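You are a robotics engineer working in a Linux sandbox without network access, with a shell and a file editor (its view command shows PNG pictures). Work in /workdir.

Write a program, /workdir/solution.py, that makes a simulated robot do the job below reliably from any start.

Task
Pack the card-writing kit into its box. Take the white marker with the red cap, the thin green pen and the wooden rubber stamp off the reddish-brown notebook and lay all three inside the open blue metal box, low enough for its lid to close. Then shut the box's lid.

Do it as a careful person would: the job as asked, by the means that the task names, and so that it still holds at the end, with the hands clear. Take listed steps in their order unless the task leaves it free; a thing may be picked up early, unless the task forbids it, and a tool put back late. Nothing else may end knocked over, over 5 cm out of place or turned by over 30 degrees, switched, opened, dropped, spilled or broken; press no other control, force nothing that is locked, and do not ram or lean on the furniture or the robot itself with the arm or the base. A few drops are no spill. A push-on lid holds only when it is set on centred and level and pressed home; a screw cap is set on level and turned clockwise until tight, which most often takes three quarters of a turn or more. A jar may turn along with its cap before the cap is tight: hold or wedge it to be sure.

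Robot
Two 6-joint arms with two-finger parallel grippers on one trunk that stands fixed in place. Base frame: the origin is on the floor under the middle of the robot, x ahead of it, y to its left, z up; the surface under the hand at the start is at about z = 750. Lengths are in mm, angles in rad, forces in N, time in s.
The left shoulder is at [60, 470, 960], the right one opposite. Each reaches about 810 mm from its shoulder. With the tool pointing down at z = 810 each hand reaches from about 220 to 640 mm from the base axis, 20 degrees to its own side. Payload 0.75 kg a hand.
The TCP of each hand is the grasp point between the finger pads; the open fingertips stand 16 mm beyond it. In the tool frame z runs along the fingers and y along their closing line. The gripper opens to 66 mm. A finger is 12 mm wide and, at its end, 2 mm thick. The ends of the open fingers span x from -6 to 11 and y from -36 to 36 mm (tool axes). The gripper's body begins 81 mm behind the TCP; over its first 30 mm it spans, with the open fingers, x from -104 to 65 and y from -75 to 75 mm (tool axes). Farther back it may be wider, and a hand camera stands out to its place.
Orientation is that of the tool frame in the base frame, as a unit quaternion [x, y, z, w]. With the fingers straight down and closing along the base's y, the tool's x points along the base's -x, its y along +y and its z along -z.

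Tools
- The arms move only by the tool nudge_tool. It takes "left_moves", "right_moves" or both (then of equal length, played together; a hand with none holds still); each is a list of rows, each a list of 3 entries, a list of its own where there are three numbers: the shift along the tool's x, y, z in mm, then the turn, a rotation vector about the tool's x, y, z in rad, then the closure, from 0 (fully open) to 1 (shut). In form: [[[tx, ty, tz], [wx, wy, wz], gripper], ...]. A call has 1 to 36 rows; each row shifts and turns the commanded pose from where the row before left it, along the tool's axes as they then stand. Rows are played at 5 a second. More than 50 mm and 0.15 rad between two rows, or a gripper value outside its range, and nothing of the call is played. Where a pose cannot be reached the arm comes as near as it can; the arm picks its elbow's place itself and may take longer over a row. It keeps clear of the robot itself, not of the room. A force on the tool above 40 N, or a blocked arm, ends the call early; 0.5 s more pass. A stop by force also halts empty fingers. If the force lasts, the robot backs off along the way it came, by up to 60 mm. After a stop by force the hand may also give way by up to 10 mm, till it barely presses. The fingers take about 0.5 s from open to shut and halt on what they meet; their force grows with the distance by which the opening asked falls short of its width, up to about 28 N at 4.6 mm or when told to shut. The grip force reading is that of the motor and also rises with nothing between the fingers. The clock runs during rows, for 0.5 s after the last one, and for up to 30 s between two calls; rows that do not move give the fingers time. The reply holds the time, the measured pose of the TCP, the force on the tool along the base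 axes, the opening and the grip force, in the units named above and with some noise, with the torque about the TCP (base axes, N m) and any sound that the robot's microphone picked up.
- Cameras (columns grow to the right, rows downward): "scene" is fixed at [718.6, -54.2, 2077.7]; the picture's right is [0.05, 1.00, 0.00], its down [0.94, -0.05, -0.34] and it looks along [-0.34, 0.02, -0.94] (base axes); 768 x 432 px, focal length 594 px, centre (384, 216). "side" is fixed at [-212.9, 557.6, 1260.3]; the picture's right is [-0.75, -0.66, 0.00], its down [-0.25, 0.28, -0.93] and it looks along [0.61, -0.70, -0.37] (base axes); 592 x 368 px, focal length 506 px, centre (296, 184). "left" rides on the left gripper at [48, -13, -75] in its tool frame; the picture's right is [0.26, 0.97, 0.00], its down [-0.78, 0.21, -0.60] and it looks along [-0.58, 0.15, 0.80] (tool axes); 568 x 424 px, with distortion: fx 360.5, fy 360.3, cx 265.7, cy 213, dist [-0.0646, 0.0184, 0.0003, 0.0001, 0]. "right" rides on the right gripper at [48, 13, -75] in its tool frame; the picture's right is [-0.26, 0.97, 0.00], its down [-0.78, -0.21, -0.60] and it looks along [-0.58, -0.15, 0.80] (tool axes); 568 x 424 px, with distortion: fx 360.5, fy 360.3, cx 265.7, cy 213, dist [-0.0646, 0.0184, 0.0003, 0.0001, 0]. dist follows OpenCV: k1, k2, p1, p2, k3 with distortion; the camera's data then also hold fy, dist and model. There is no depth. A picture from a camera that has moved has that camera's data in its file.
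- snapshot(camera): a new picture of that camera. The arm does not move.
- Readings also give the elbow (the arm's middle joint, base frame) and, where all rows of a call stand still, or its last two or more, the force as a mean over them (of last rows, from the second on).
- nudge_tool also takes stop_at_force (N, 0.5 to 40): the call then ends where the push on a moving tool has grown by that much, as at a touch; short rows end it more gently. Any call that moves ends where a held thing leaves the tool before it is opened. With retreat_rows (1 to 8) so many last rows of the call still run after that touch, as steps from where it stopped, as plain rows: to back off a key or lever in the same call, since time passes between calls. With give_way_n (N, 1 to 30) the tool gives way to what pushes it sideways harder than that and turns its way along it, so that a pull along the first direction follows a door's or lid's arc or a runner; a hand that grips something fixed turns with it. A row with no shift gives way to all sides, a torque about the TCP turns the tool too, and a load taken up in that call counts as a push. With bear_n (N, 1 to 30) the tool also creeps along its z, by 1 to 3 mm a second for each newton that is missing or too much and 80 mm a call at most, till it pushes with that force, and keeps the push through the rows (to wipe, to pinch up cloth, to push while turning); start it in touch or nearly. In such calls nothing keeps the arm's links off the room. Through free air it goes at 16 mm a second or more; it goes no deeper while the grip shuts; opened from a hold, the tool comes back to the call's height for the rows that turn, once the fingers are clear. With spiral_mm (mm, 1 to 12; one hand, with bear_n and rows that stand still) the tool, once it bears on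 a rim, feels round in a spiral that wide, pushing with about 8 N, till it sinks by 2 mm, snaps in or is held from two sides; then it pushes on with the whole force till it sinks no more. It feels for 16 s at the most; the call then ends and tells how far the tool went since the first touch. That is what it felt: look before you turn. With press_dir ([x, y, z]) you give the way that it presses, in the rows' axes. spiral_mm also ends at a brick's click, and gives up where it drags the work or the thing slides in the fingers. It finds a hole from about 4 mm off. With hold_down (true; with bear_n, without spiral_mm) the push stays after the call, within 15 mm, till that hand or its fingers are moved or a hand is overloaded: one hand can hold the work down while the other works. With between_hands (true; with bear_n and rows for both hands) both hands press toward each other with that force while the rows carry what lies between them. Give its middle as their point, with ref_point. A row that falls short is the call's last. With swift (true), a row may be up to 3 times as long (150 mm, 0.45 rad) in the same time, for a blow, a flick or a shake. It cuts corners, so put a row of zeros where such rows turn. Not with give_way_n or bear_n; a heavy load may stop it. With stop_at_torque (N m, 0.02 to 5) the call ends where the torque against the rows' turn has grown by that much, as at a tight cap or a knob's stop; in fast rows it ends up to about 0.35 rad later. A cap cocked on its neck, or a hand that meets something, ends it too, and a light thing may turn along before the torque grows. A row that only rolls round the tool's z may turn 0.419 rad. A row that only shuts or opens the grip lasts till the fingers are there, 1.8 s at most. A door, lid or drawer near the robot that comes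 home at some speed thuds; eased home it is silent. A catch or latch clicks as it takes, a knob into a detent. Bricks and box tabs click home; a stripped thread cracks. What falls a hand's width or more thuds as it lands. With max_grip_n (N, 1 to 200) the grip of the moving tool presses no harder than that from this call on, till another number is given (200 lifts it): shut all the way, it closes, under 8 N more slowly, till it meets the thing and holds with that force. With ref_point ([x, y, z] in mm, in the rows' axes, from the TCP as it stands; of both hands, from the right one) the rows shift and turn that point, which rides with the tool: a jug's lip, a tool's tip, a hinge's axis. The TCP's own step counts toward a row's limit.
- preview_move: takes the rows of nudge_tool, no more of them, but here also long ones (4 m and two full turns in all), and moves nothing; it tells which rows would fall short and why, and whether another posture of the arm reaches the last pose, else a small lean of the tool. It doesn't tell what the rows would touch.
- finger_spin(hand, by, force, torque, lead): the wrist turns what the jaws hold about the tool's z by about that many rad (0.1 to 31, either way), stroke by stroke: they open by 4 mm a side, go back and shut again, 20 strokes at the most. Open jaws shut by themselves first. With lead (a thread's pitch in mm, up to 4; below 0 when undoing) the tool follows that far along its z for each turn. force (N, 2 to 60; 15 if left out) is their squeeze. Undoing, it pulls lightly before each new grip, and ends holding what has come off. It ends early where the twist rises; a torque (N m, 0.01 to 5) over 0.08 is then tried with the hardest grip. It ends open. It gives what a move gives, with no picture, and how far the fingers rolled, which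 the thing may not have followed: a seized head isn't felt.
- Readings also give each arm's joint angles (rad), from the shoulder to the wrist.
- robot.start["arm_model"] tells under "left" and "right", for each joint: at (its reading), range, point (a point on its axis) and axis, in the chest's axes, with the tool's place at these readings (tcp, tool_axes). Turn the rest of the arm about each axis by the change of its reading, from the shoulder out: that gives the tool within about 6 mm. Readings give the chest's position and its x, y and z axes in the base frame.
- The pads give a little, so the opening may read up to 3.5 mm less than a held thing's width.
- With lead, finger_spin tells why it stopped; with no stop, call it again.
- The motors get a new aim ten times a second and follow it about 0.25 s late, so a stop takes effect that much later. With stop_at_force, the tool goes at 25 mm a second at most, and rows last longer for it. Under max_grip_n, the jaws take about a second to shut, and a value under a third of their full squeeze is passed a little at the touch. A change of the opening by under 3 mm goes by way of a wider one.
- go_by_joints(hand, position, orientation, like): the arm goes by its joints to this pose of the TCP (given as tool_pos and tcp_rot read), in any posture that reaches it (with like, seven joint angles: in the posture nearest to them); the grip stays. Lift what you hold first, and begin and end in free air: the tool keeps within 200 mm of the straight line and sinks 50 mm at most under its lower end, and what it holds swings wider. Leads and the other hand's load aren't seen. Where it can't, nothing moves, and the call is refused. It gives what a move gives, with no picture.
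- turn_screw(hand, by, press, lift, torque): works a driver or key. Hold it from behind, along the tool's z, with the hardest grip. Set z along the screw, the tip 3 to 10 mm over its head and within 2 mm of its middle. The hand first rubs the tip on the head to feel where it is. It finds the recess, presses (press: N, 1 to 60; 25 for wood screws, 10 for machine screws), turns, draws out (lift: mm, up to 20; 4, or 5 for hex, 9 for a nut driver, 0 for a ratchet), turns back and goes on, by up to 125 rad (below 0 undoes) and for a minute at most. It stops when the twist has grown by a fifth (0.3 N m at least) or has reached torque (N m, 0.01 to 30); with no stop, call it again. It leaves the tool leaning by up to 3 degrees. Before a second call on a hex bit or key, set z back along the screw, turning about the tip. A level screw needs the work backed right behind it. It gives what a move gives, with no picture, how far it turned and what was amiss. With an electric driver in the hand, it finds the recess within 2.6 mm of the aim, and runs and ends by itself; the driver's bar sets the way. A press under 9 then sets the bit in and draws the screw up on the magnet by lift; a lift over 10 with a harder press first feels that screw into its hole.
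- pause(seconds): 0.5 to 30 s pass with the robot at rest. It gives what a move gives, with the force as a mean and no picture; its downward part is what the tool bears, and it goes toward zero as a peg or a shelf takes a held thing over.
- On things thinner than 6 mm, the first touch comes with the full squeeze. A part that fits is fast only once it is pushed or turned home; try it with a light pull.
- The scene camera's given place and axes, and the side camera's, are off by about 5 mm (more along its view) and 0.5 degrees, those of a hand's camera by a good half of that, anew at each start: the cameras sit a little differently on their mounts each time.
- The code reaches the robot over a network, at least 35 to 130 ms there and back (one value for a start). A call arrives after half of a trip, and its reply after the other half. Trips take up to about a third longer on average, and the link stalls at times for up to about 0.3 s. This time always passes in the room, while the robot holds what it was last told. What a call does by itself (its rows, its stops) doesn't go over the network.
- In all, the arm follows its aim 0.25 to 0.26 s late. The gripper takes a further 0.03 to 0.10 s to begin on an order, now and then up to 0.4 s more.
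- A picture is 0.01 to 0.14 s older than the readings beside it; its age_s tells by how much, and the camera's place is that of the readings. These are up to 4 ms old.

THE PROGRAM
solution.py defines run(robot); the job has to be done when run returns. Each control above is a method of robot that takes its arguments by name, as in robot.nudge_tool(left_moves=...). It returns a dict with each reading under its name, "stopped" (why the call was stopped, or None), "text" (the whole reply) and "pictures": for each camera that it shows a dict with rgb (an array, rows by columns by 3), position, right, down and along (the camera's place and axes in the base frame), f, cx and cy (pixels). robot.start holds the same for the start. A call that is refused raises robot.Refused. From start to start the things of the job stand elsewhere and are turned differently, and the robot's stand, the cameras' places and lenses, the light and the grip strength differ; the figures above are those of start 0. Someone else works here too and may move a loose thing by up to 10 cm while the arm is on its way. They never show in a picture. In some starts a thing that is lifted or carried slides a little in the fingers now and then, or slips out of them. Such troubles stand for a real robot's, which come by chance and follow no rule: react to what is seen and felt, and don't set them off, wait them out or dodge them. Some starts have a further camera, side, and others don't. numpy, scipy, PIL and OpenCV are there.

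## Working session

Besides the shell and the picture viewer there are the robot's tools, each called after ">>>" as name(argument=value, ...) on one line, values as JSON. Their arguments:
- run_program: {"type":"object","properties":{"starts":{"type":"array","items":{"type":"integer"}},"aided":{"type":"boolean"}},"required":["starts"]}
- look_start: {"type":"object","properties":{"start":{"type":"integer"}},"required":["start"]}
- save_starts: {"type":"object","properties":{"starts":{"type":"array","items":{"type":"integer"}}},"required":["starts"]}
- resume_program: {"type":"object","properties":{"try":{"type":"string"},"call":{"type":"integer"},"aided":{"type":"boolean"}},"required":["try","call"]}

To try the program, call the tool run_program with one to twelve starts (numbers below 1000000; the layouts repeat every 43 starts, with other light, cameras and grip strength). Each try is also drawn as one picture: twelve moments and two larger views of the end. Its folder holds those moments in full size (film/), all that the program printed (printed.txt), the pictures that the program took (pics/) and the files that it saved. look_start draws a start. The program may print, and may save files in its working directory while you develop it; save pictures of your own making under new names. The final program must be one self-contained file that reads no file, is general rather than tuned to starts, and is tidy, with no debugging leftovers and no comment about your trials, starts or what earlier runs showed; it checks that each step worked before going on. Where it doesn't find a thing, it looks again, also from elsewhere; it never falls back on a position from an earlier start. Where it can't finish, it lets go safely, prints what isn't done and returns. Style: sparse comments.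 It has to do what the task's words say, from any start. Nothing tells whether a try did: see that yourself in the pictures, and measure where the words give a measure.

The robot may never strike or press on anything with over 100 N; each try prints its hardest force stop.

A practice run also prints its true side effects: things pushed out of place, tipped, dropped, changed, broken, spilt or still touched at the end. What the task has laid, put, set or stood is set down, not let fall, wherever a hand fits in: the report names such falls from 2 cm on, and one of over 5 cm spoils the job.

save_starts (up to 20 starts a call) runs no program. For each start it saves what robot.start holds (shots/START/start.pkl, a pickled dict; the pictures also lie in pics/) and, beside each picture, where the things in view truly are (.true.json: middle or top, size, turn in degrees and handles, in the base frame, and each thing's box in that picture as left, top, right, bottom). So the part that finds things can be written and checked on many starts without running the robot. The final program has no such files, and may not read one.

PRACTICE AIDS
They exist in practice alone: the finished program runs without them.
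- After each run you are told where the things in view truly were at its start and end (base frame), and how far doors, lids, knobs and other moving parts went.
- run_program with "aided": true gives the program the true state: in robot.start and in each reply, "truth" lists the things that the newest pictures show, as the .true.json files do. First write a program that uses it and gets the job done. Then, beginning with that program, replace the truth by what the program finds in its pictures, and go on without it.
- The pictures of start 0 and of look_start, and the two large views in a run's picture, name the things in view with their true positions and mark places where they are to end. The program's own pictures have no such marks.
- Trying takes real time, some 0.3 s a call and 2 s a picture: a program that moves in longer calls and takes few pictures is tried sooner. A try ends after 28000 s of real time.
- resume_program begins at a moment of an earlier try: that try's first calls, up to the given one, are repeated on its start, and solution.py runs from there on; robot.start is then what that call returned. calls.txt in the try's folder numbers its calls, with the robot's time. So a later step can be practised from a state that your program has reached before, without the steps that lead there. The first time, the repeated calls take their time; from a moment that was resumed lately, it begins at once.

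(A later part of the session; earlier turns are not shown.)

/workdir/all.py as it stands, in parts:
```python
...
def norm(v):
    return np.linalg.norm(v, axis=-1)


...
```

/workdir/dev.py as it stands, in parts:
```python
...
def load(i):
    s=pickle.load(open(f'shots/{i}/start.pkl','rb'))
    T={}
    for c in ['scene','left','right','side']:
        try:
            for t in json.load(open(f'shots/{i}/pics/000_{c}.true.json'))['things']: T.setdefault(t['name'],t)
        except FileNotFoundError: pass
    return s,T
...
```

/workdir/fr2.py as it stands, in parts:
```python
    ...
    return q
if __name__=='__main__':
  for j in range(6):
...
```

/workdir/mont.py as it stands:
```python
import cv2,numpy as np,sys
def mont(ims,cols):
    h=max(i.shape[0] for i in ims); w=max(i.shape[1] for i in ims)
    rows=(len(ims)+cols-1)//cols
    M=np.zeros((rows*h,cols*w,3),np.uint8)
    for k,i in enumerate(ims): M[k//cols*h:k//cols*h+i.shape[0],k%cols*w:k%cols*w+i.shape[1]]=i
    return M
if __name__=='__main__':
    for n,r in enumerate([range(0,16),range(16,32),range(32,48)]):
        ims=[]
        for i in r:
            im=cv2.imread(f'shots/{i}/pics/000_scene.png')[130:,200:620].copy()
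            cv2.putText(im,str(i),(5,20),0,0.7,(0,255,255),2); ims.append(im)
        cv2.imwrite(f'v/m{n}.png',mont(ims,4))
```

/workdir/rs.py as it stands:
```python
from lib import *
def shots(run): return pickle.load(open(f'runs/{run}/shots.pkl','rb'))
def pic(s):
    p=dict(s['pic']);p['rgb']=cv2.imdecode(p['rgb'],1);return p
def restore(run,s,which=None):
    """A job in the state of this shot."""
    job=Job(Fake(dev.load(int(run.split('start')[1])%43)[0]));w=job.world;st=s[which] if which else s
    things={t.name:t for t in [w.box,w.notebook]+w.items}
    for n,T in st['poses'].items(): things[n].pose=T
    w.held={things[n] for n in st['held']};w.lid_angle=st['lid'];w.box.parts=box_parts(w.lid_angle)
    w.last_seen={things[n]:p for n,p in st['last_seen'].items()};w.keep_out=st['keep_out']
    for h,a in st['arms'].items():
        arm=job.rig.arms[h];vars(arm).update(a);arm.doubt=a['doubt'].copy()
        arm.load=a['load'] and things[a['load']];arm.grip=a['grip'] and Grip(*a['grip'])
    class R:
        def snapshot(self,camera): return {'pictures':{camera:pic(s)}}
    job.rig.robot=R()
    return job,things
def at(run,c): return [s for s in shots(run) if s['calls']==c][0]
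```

View /workdir/v/a.png

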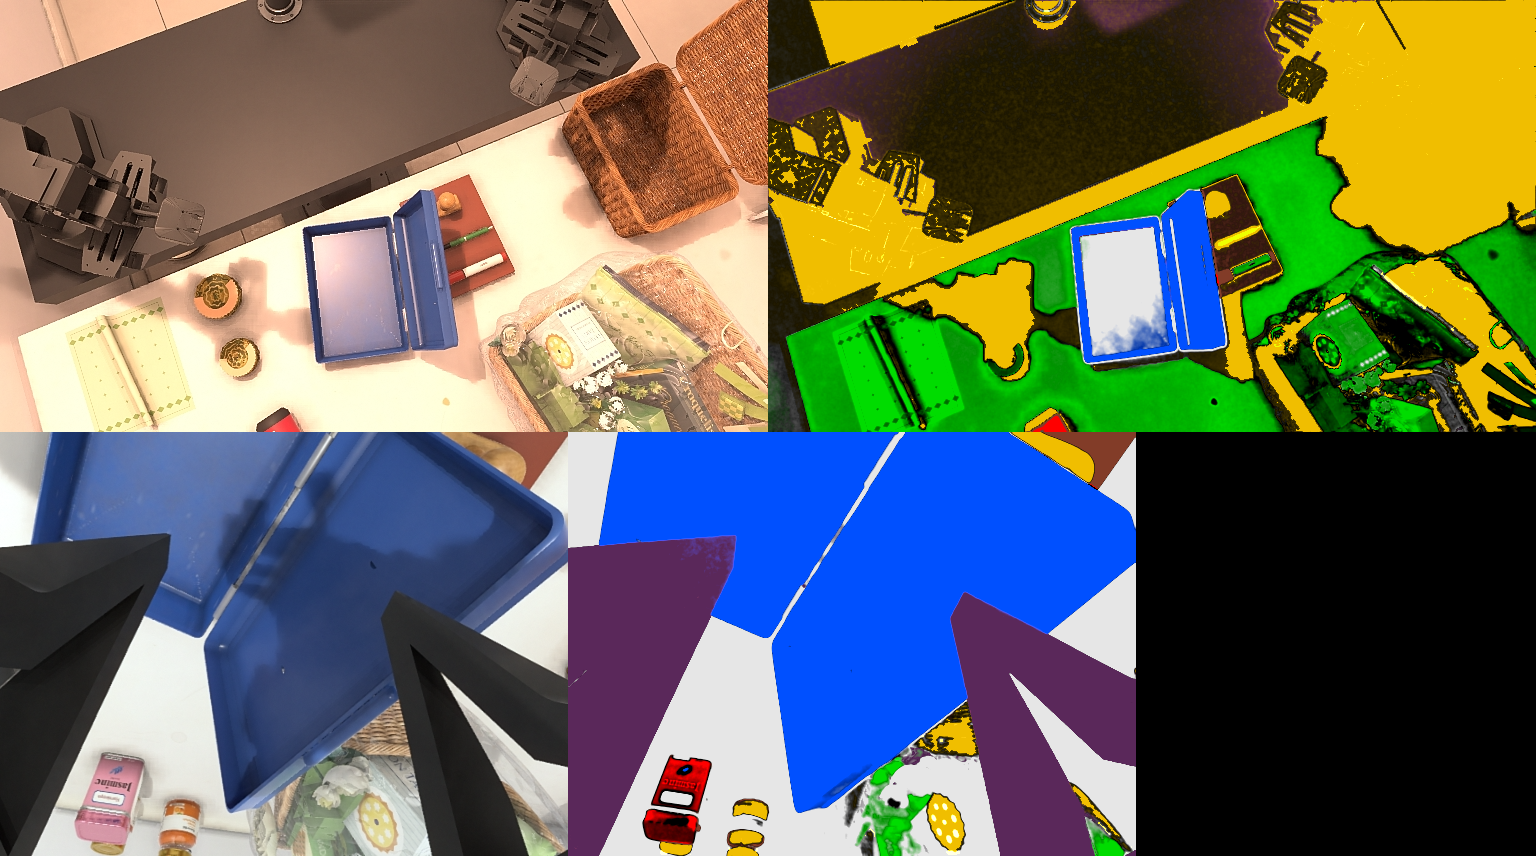

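>>> save_starts(starts=[1000,1001,1002,1003,1004,1005,1006,1007,1008,1009,1010,1011,1012,1013,1014,1015,1016,1017,1018,318])

```text
shots/1000: start.pkl, pics/000_scene.true.json, pics/000_right.true.json, pics/000_left.true.json, pics/000_side.true.json
shots/1001: start.pkl, pics/000_scene.true.json, pics/000_right.true.json, pics/000_left.true.json, pics/000_side.true.json
shots/1002: start.pkl, pics/000_scene.true.json, pics/000_right.true.json, pics/000_left.true.json, pics/000_side.true.json
shots/1003: start.pkl, pics/000_scene.true.json, pics/000_right.true.json, pics/000_left.true.json, pics/000_side.true.json
shots/1004: start.pkl, pics/000_scene.true.json, pics/000_right.true.json, pics/000_left.true.json, pics/000_side.true.json
shots/1005: start.pkl, pics/000_scene.true.json, pics/000_right.true.json, pics/000_left.true.json, pics/000_side.true.json
shots/1006: start.pkl, pics/000_scene.true.json, pics/000_right.true.json, pics/000_left.true.json, pics/000_side.true.json
shots/1007: start.pkl, pics/000_scene.true.json, pics/000_right.true.json, pics/000_left.true.json, pics/000_side.true.json
shots/1008: start.pkl, pics/000_scene.true.json, pics/000_right.true.json, pics/000_left.true.json, pics/000_side.true.json
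shots/1009: start.pkl, pics/000_scene.true.json, pics/000_right.true.json, pics/000_left.true.json, pics/000_side.true.json
shots/1010: start.pkl, pics/000_scene.true.json, pics/000_right.true.json, pics/000_left.true.json, pics/000_side.true.json
shots/1011: start.pkl, pics/000_scene.true.json, pics/000_right.true.json, pics/000_left.true.json, pics/000_side.true.json
shots/1012: start.pkl, pics/000_scene.true.json, pics/000_right.true.json, pics/000_left.true.json, pics/000_side.true.json
shots/1013: start.pkl, pics/000_scene.true.json, pics/000_right.true.json, pics/000_left.true.json, pics/000_side.true.json
shots/1014: start.pkl, pics/000_scene.true.json, pics/000_right.true.json, pics/000_left.true.json, pics/000_side.true.json
shots/1015: start.pkl, pics/000_scene.true.json, pics/000_right.true.json, pics/000_left.true.json, pics/000_side.true.json
shots/1016: start.pkl, pics/000_scene.true.json, pics/000_right.true.json, pics/000_left.true.json, pics/000_side.true.json
shots/1017: start.pkl, pics/000_scene.true.json, pics/000_right.true.json, pics/000_left.true.json, pics/000_side.true.json
shots/1018: start.pkl, pics/000_scene.true.json, pics/000_right.true.json, pics/000_left.true.json, pics/000_side.true.json
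shots/318: start.pkl, pics/000_scene.true.json, pics/000_right.true.json, pics/000_left.true.json, pics/000_side.true.json
```

```bash
cd /workdir; cat dev.py | head -30; ls shots | wc -l; ls shots/1000 shots/1000/pics
```

```text
import json,pickle,cv2,numpy as np
from scipy.spatial.transform import Rotation as Rot
from mont import mont
def load(i):
    s=pickle.load(open(f'shots/{i}/start.pkl','rb'))
    T={}
    for c in ['scene','left','right','side']:
        try:
            for t in json.load(open(f'shots/{i}/pics/000_{c}.true.json'))['things']: T.setdefault(t['name'],t)
        except FileNotFoundError: pass
    return s,T
def camR(c):
    R=np.array([c['right'],c['down'],c['along']],float).T
    u,_,v=np.linalg.svd(R); return u@v
def proj(c,P):
    Q=(np.asarray(P,float)-c['position'])@camR(c)
    x=Q[...,0]/Q[...,2];y=Q[...,1]/Q[...,2]
    if 'dist' in c:
        k=c['dist'];r2=x*x+y*y;d=1+k[0]*r2+k[1]*r2*r2
        x,y=x*d+2*k[2]*x*y+k[3]*(r2+2*x*x),y*d+k[2]*(r2+2*y*y)+2*k[3]*x*y
    return np.stack([c['f']*x+c['cx'],c.get('fy',c['f'])*y+c['cy']],-1)
def ray(c,uv):
    uv=np.asarray(uv,float).reshape(-1,1,2)
    K=np.array([[c['f'],0,c['cx']],[0,c.get('fy',c['f']),c['cy']],[0,0,1]])
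    xy=cv2.undistortPoints(uv,K,np.array(c.get('dist',np.zeros(5)),float)).reshape(-1,2)
    return np.c_[xy,np.ones(len(xy))]@camR(c).T
def onz(c,uv,z):
    d=ray(c,uv); return c['position']+d*((z-c['position'][2])/d[:,2:])
def rz(a): return Rot.from_euler('z',a,degrees=True).as_matrix()
def rx(a): return Rot.from_euler('x',a,degrees=True).as_matrix()
80
shots/1000:
pics
start.pkl

shots/1000/pics:
000_left.json
000_left.png
000_left.true.json
000_right.json
000_right.png
000_right.true.json
000_scene.json
000_scene.png
000_scene.true.json
000_side.json
000_side.png
000_side.true.json
```

>>> save_starts(starts=[1019,1020,1021,1022,1023,1024,1025,1026,1027,1028,1029,1030,1031,1032,1033,1034,1035,1036,1037,1038])

```text
shots/1019: start.pkl, pics/000_scene.true.json, pics/000_right.true.json, pics/000_left.true.json, pics/000_side.true.json
shots/1020: start.pkl, pics/000_scene.true.json, pics/000_right.true.json, pics/000_left.true.json, pics/000_side.true.json
shots/1021: start.pkl, pics/000_scene.true.json, pics/000_right.true.json, pics/000_left.true.json, pics/000_side.true.json
shots/1022: start.pkl, pics/000_scene.true.json, pics/000_right.true.json, pics/000_left.true.json, pics/000_side.true.json
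shots/1023: start.pkl, pics/000_scene.true.json, pics/000_right.true.json, pics/000_left.true.json, pics/000_side.true.json
shots/1024: start.pkl, pics/000_scene.true.json, pics/000_right.true.json, pics/000_left.true.json, pics/000_side.true.json
shots/1025: start.pkl, pics/000_scene.true.json, pics/000_right.true.json, pics/000_left.true.json, pics/000_side.true.json
shots/1026: start.pkl, pics/000_scene.true.json, pics/000_right.true.json, pics/000_left.true.json, pics/000_side.true.json
shots/1027: start.pkl, pics/000_scene.true.json, pics/000_right.true.json, pics/000_left.true.json, pics/000_side.true.json
shots/1028: start.pkl, pics/000_scene.true.json, pics/000_right.true.json, pics/000_left.true.json, pics/000_side.true.json
shots/1029: start.pkl, pics/000_scene.true.json, pics/000_right.true.json, pics/000_left.true.json, pics/000_side.true.json
shots/1030: start.pkl, pics/000_scene.true.json, pics/000_right.true.json, pics/000_left.true.json, pics/000_side.true.json
shots/1031: start.pkl, pics/000_scene.true.json, pics/000_right.true.json, pics/000_left.true.json, pics/000_side.true.json
shots/1032: start.pkl, pics/000_scene.true.json, pics/000_right.true.json, pics/000_left.true.json, pics/000_side.true.json
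shots/1033: start.pkl, pics/000_scene.true.json, pics/000_right.true.json, pics/000_left.true.json, pics/000_side.true.json
shots/1034: start.pkl, pics/000_scene.true.json, pics/000_right.true.json, pics/000_left.true.json, pics/000_side.true.json
shots/1035: start.pkl, pics/000_scene.true.json, pics/000_right.true.json, pics/000_left.true.json, pics/000_side.true.json
shots/1036: start.pkl, pics/000_scene.true.json, pics/000_right.true.json, pics/000_left.true.json, pics/000_side.true.json
shots/1037: start.pkl, pics/000_scene.true.json, pics/000_right.true.json, pics/000_left.true.json, pics/000_side.true.json
shots/1038: start.pkl, pics/000_scene.true.json, pics/000_right.true.json, pics/000_left.true.json, pics/000_side.true.json
```

```bash
cd /workdir; cat > z1.py <<'E'
# colour casts: present estimate against the mode of the chroma
from rs import *
import os
def logs(rgb):
    soft=cv2.GaussianBlur(rgb.astype(np.float32),(0,0),0.6);log=np.log(soft+8)
    return log[...,0]-log[...,1],log[...,2]-log[...,1],soft.max(2)
def old(rgb):
    red,blue,value=logs(rgb);pale=(abs(red-0.03)<0.2)&(abs(blue)<0.16)&(value>110)
    if pale.mean()<=.01: return np.zeros(2)
    grey=pale&(value<=max(245,np.percentile(value[pale],5)));return np.array([np.median(red[grey]),np.median(blue[grey])])
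def mode(rgb,lo=40):
    red,blue,value=logs(rgb);k=(value>lo)&(value<245)
    H=np.histogram2d(red[k],blue[k],81,[(-.405,.405)]*2)[0];H=cv2.GaussianBlur(H,(0,0),2.5)
    return (np.array(np.unravel_index(H.argmax(),H.shape))-40)/100
def pictures():
    for i in sorted(map(int,os.listdir('shots'))):
        s=dev.load(i)[0]
        for c in('scene','left','right'): yield 's%d'%i,c,np.asarray(s['pictures'][c]['rgb'])
    for run in sorted(os.listdir('runs')):
        if run[:3] in('013','014','015','016','022','023','024'):
            s=shots(run)[0];yield run,'scene',pic(s)['rgb']
if __name__=='__main__':
    R=[(n,c,old(p),mode(p),(p.max(2)>=250).mean(),np.median(p.max(2)),p) for n,c,p in pictures()]
    np.set_printoptions(precision=2)
    for cam in('scene','left'):
        A=[r for r in R if (r[1]=='scene')==(cam=='scene')];M=np.array([r[3] for r in A]);print(cam,len(A),'mode pct',np.percentile(M,[0,5,50,95,100],axis=0).T.tolist(),'clipped',np.percentile([r[4] for r in A],[50,90,100]))
        A.sort(key=lambda r:-norm(r[2]-r[3]))
        for r in A[:8]: print('  ',r[0],r[1],r[2],r[3],'%.2f %.0f'%r[4:6])
    A=sorted([r for r in R if r[1]=='scene'],key=lambda r:-norm(r[2]-r[3]))[:8]+sorted([r for r in R if r[1]=='scene'],key=lambda r:r[3][0]-r[3][1])[:4]
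    ims=[cv2.putText(cv2.resize(r[6][...,::-1].astype(np.uint8),(384,216)),r[0],(5,16),0,.55,(255,0,255),2) for r in A]
    cv2.imwrite('v/a.png',np.vstack([np.hstack(ims[k:k+4]) for k in(0,4,8)]))
E
python3 z1.py
```

```text
scene 166 mode pct [[-0.09, -0.0375, 0.02, 0.0775, 0.24], [-0.17, -0.05, -0.01, 0.05, 0.09]] clipped [0.  0.1 0.3]
   024_start318 scene [0.15 0.02] [ 0.24 -0.16] 0.30 179
   s318 scene [ 0.16 -0.11] [ 0.24 -0.17] 0.27 168
   013_start12 scene [0.01 0.02] [-0.01  0.06] 0.20 191
   s12 scene [0.01 0.02] [-0.01  0.06] 0.19 188
   s1019 scene [ 0.06 -0.04] [ 0.04 -0.01] 0.10 166
   s1022 scene [ 0.05 -0.03] [0.03 0.01] 0.08 112
   016_start116 scene [ 0.06 -0.05] [ 0.04 -0.01] 0.15 172
   014_start94 scene [0.01 0.  ] [-0.01  0.03] 0.00 113
left 200 mode pct [[-0.08, -0.03, 0.025, 0.07049999999999984, 0.19], [-0.09, -0.06, -0.01, 0.03, 0.07]] clipped [0.   0.14 0.55]
   s1033 left [-0.01 -0.03] [-0.02  0.01] 0.55 253
   s1032 right [-0.02  0.04] [-0.03  0.07] 0.25 173
   s33 right [0.01 0.01] [0.   0.04] 0.10 153
   s57 left [ 0.02 -0.02] [0.01 0.  ] 0.31 197
   s27 right [0.02 0.01] [0.01 0.03] 0.27 172
   s19 left [ 0.05 -0.07] [ 0.05 -0.05] 0.21 172
   s19 right [-0.01  0.  ] [-0.02  0.02] 0.28 158
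   s318 right [ 0.07 -0.08] [ 0.07 -0.06] 0.29 154
```

View /workdir/v/a.png

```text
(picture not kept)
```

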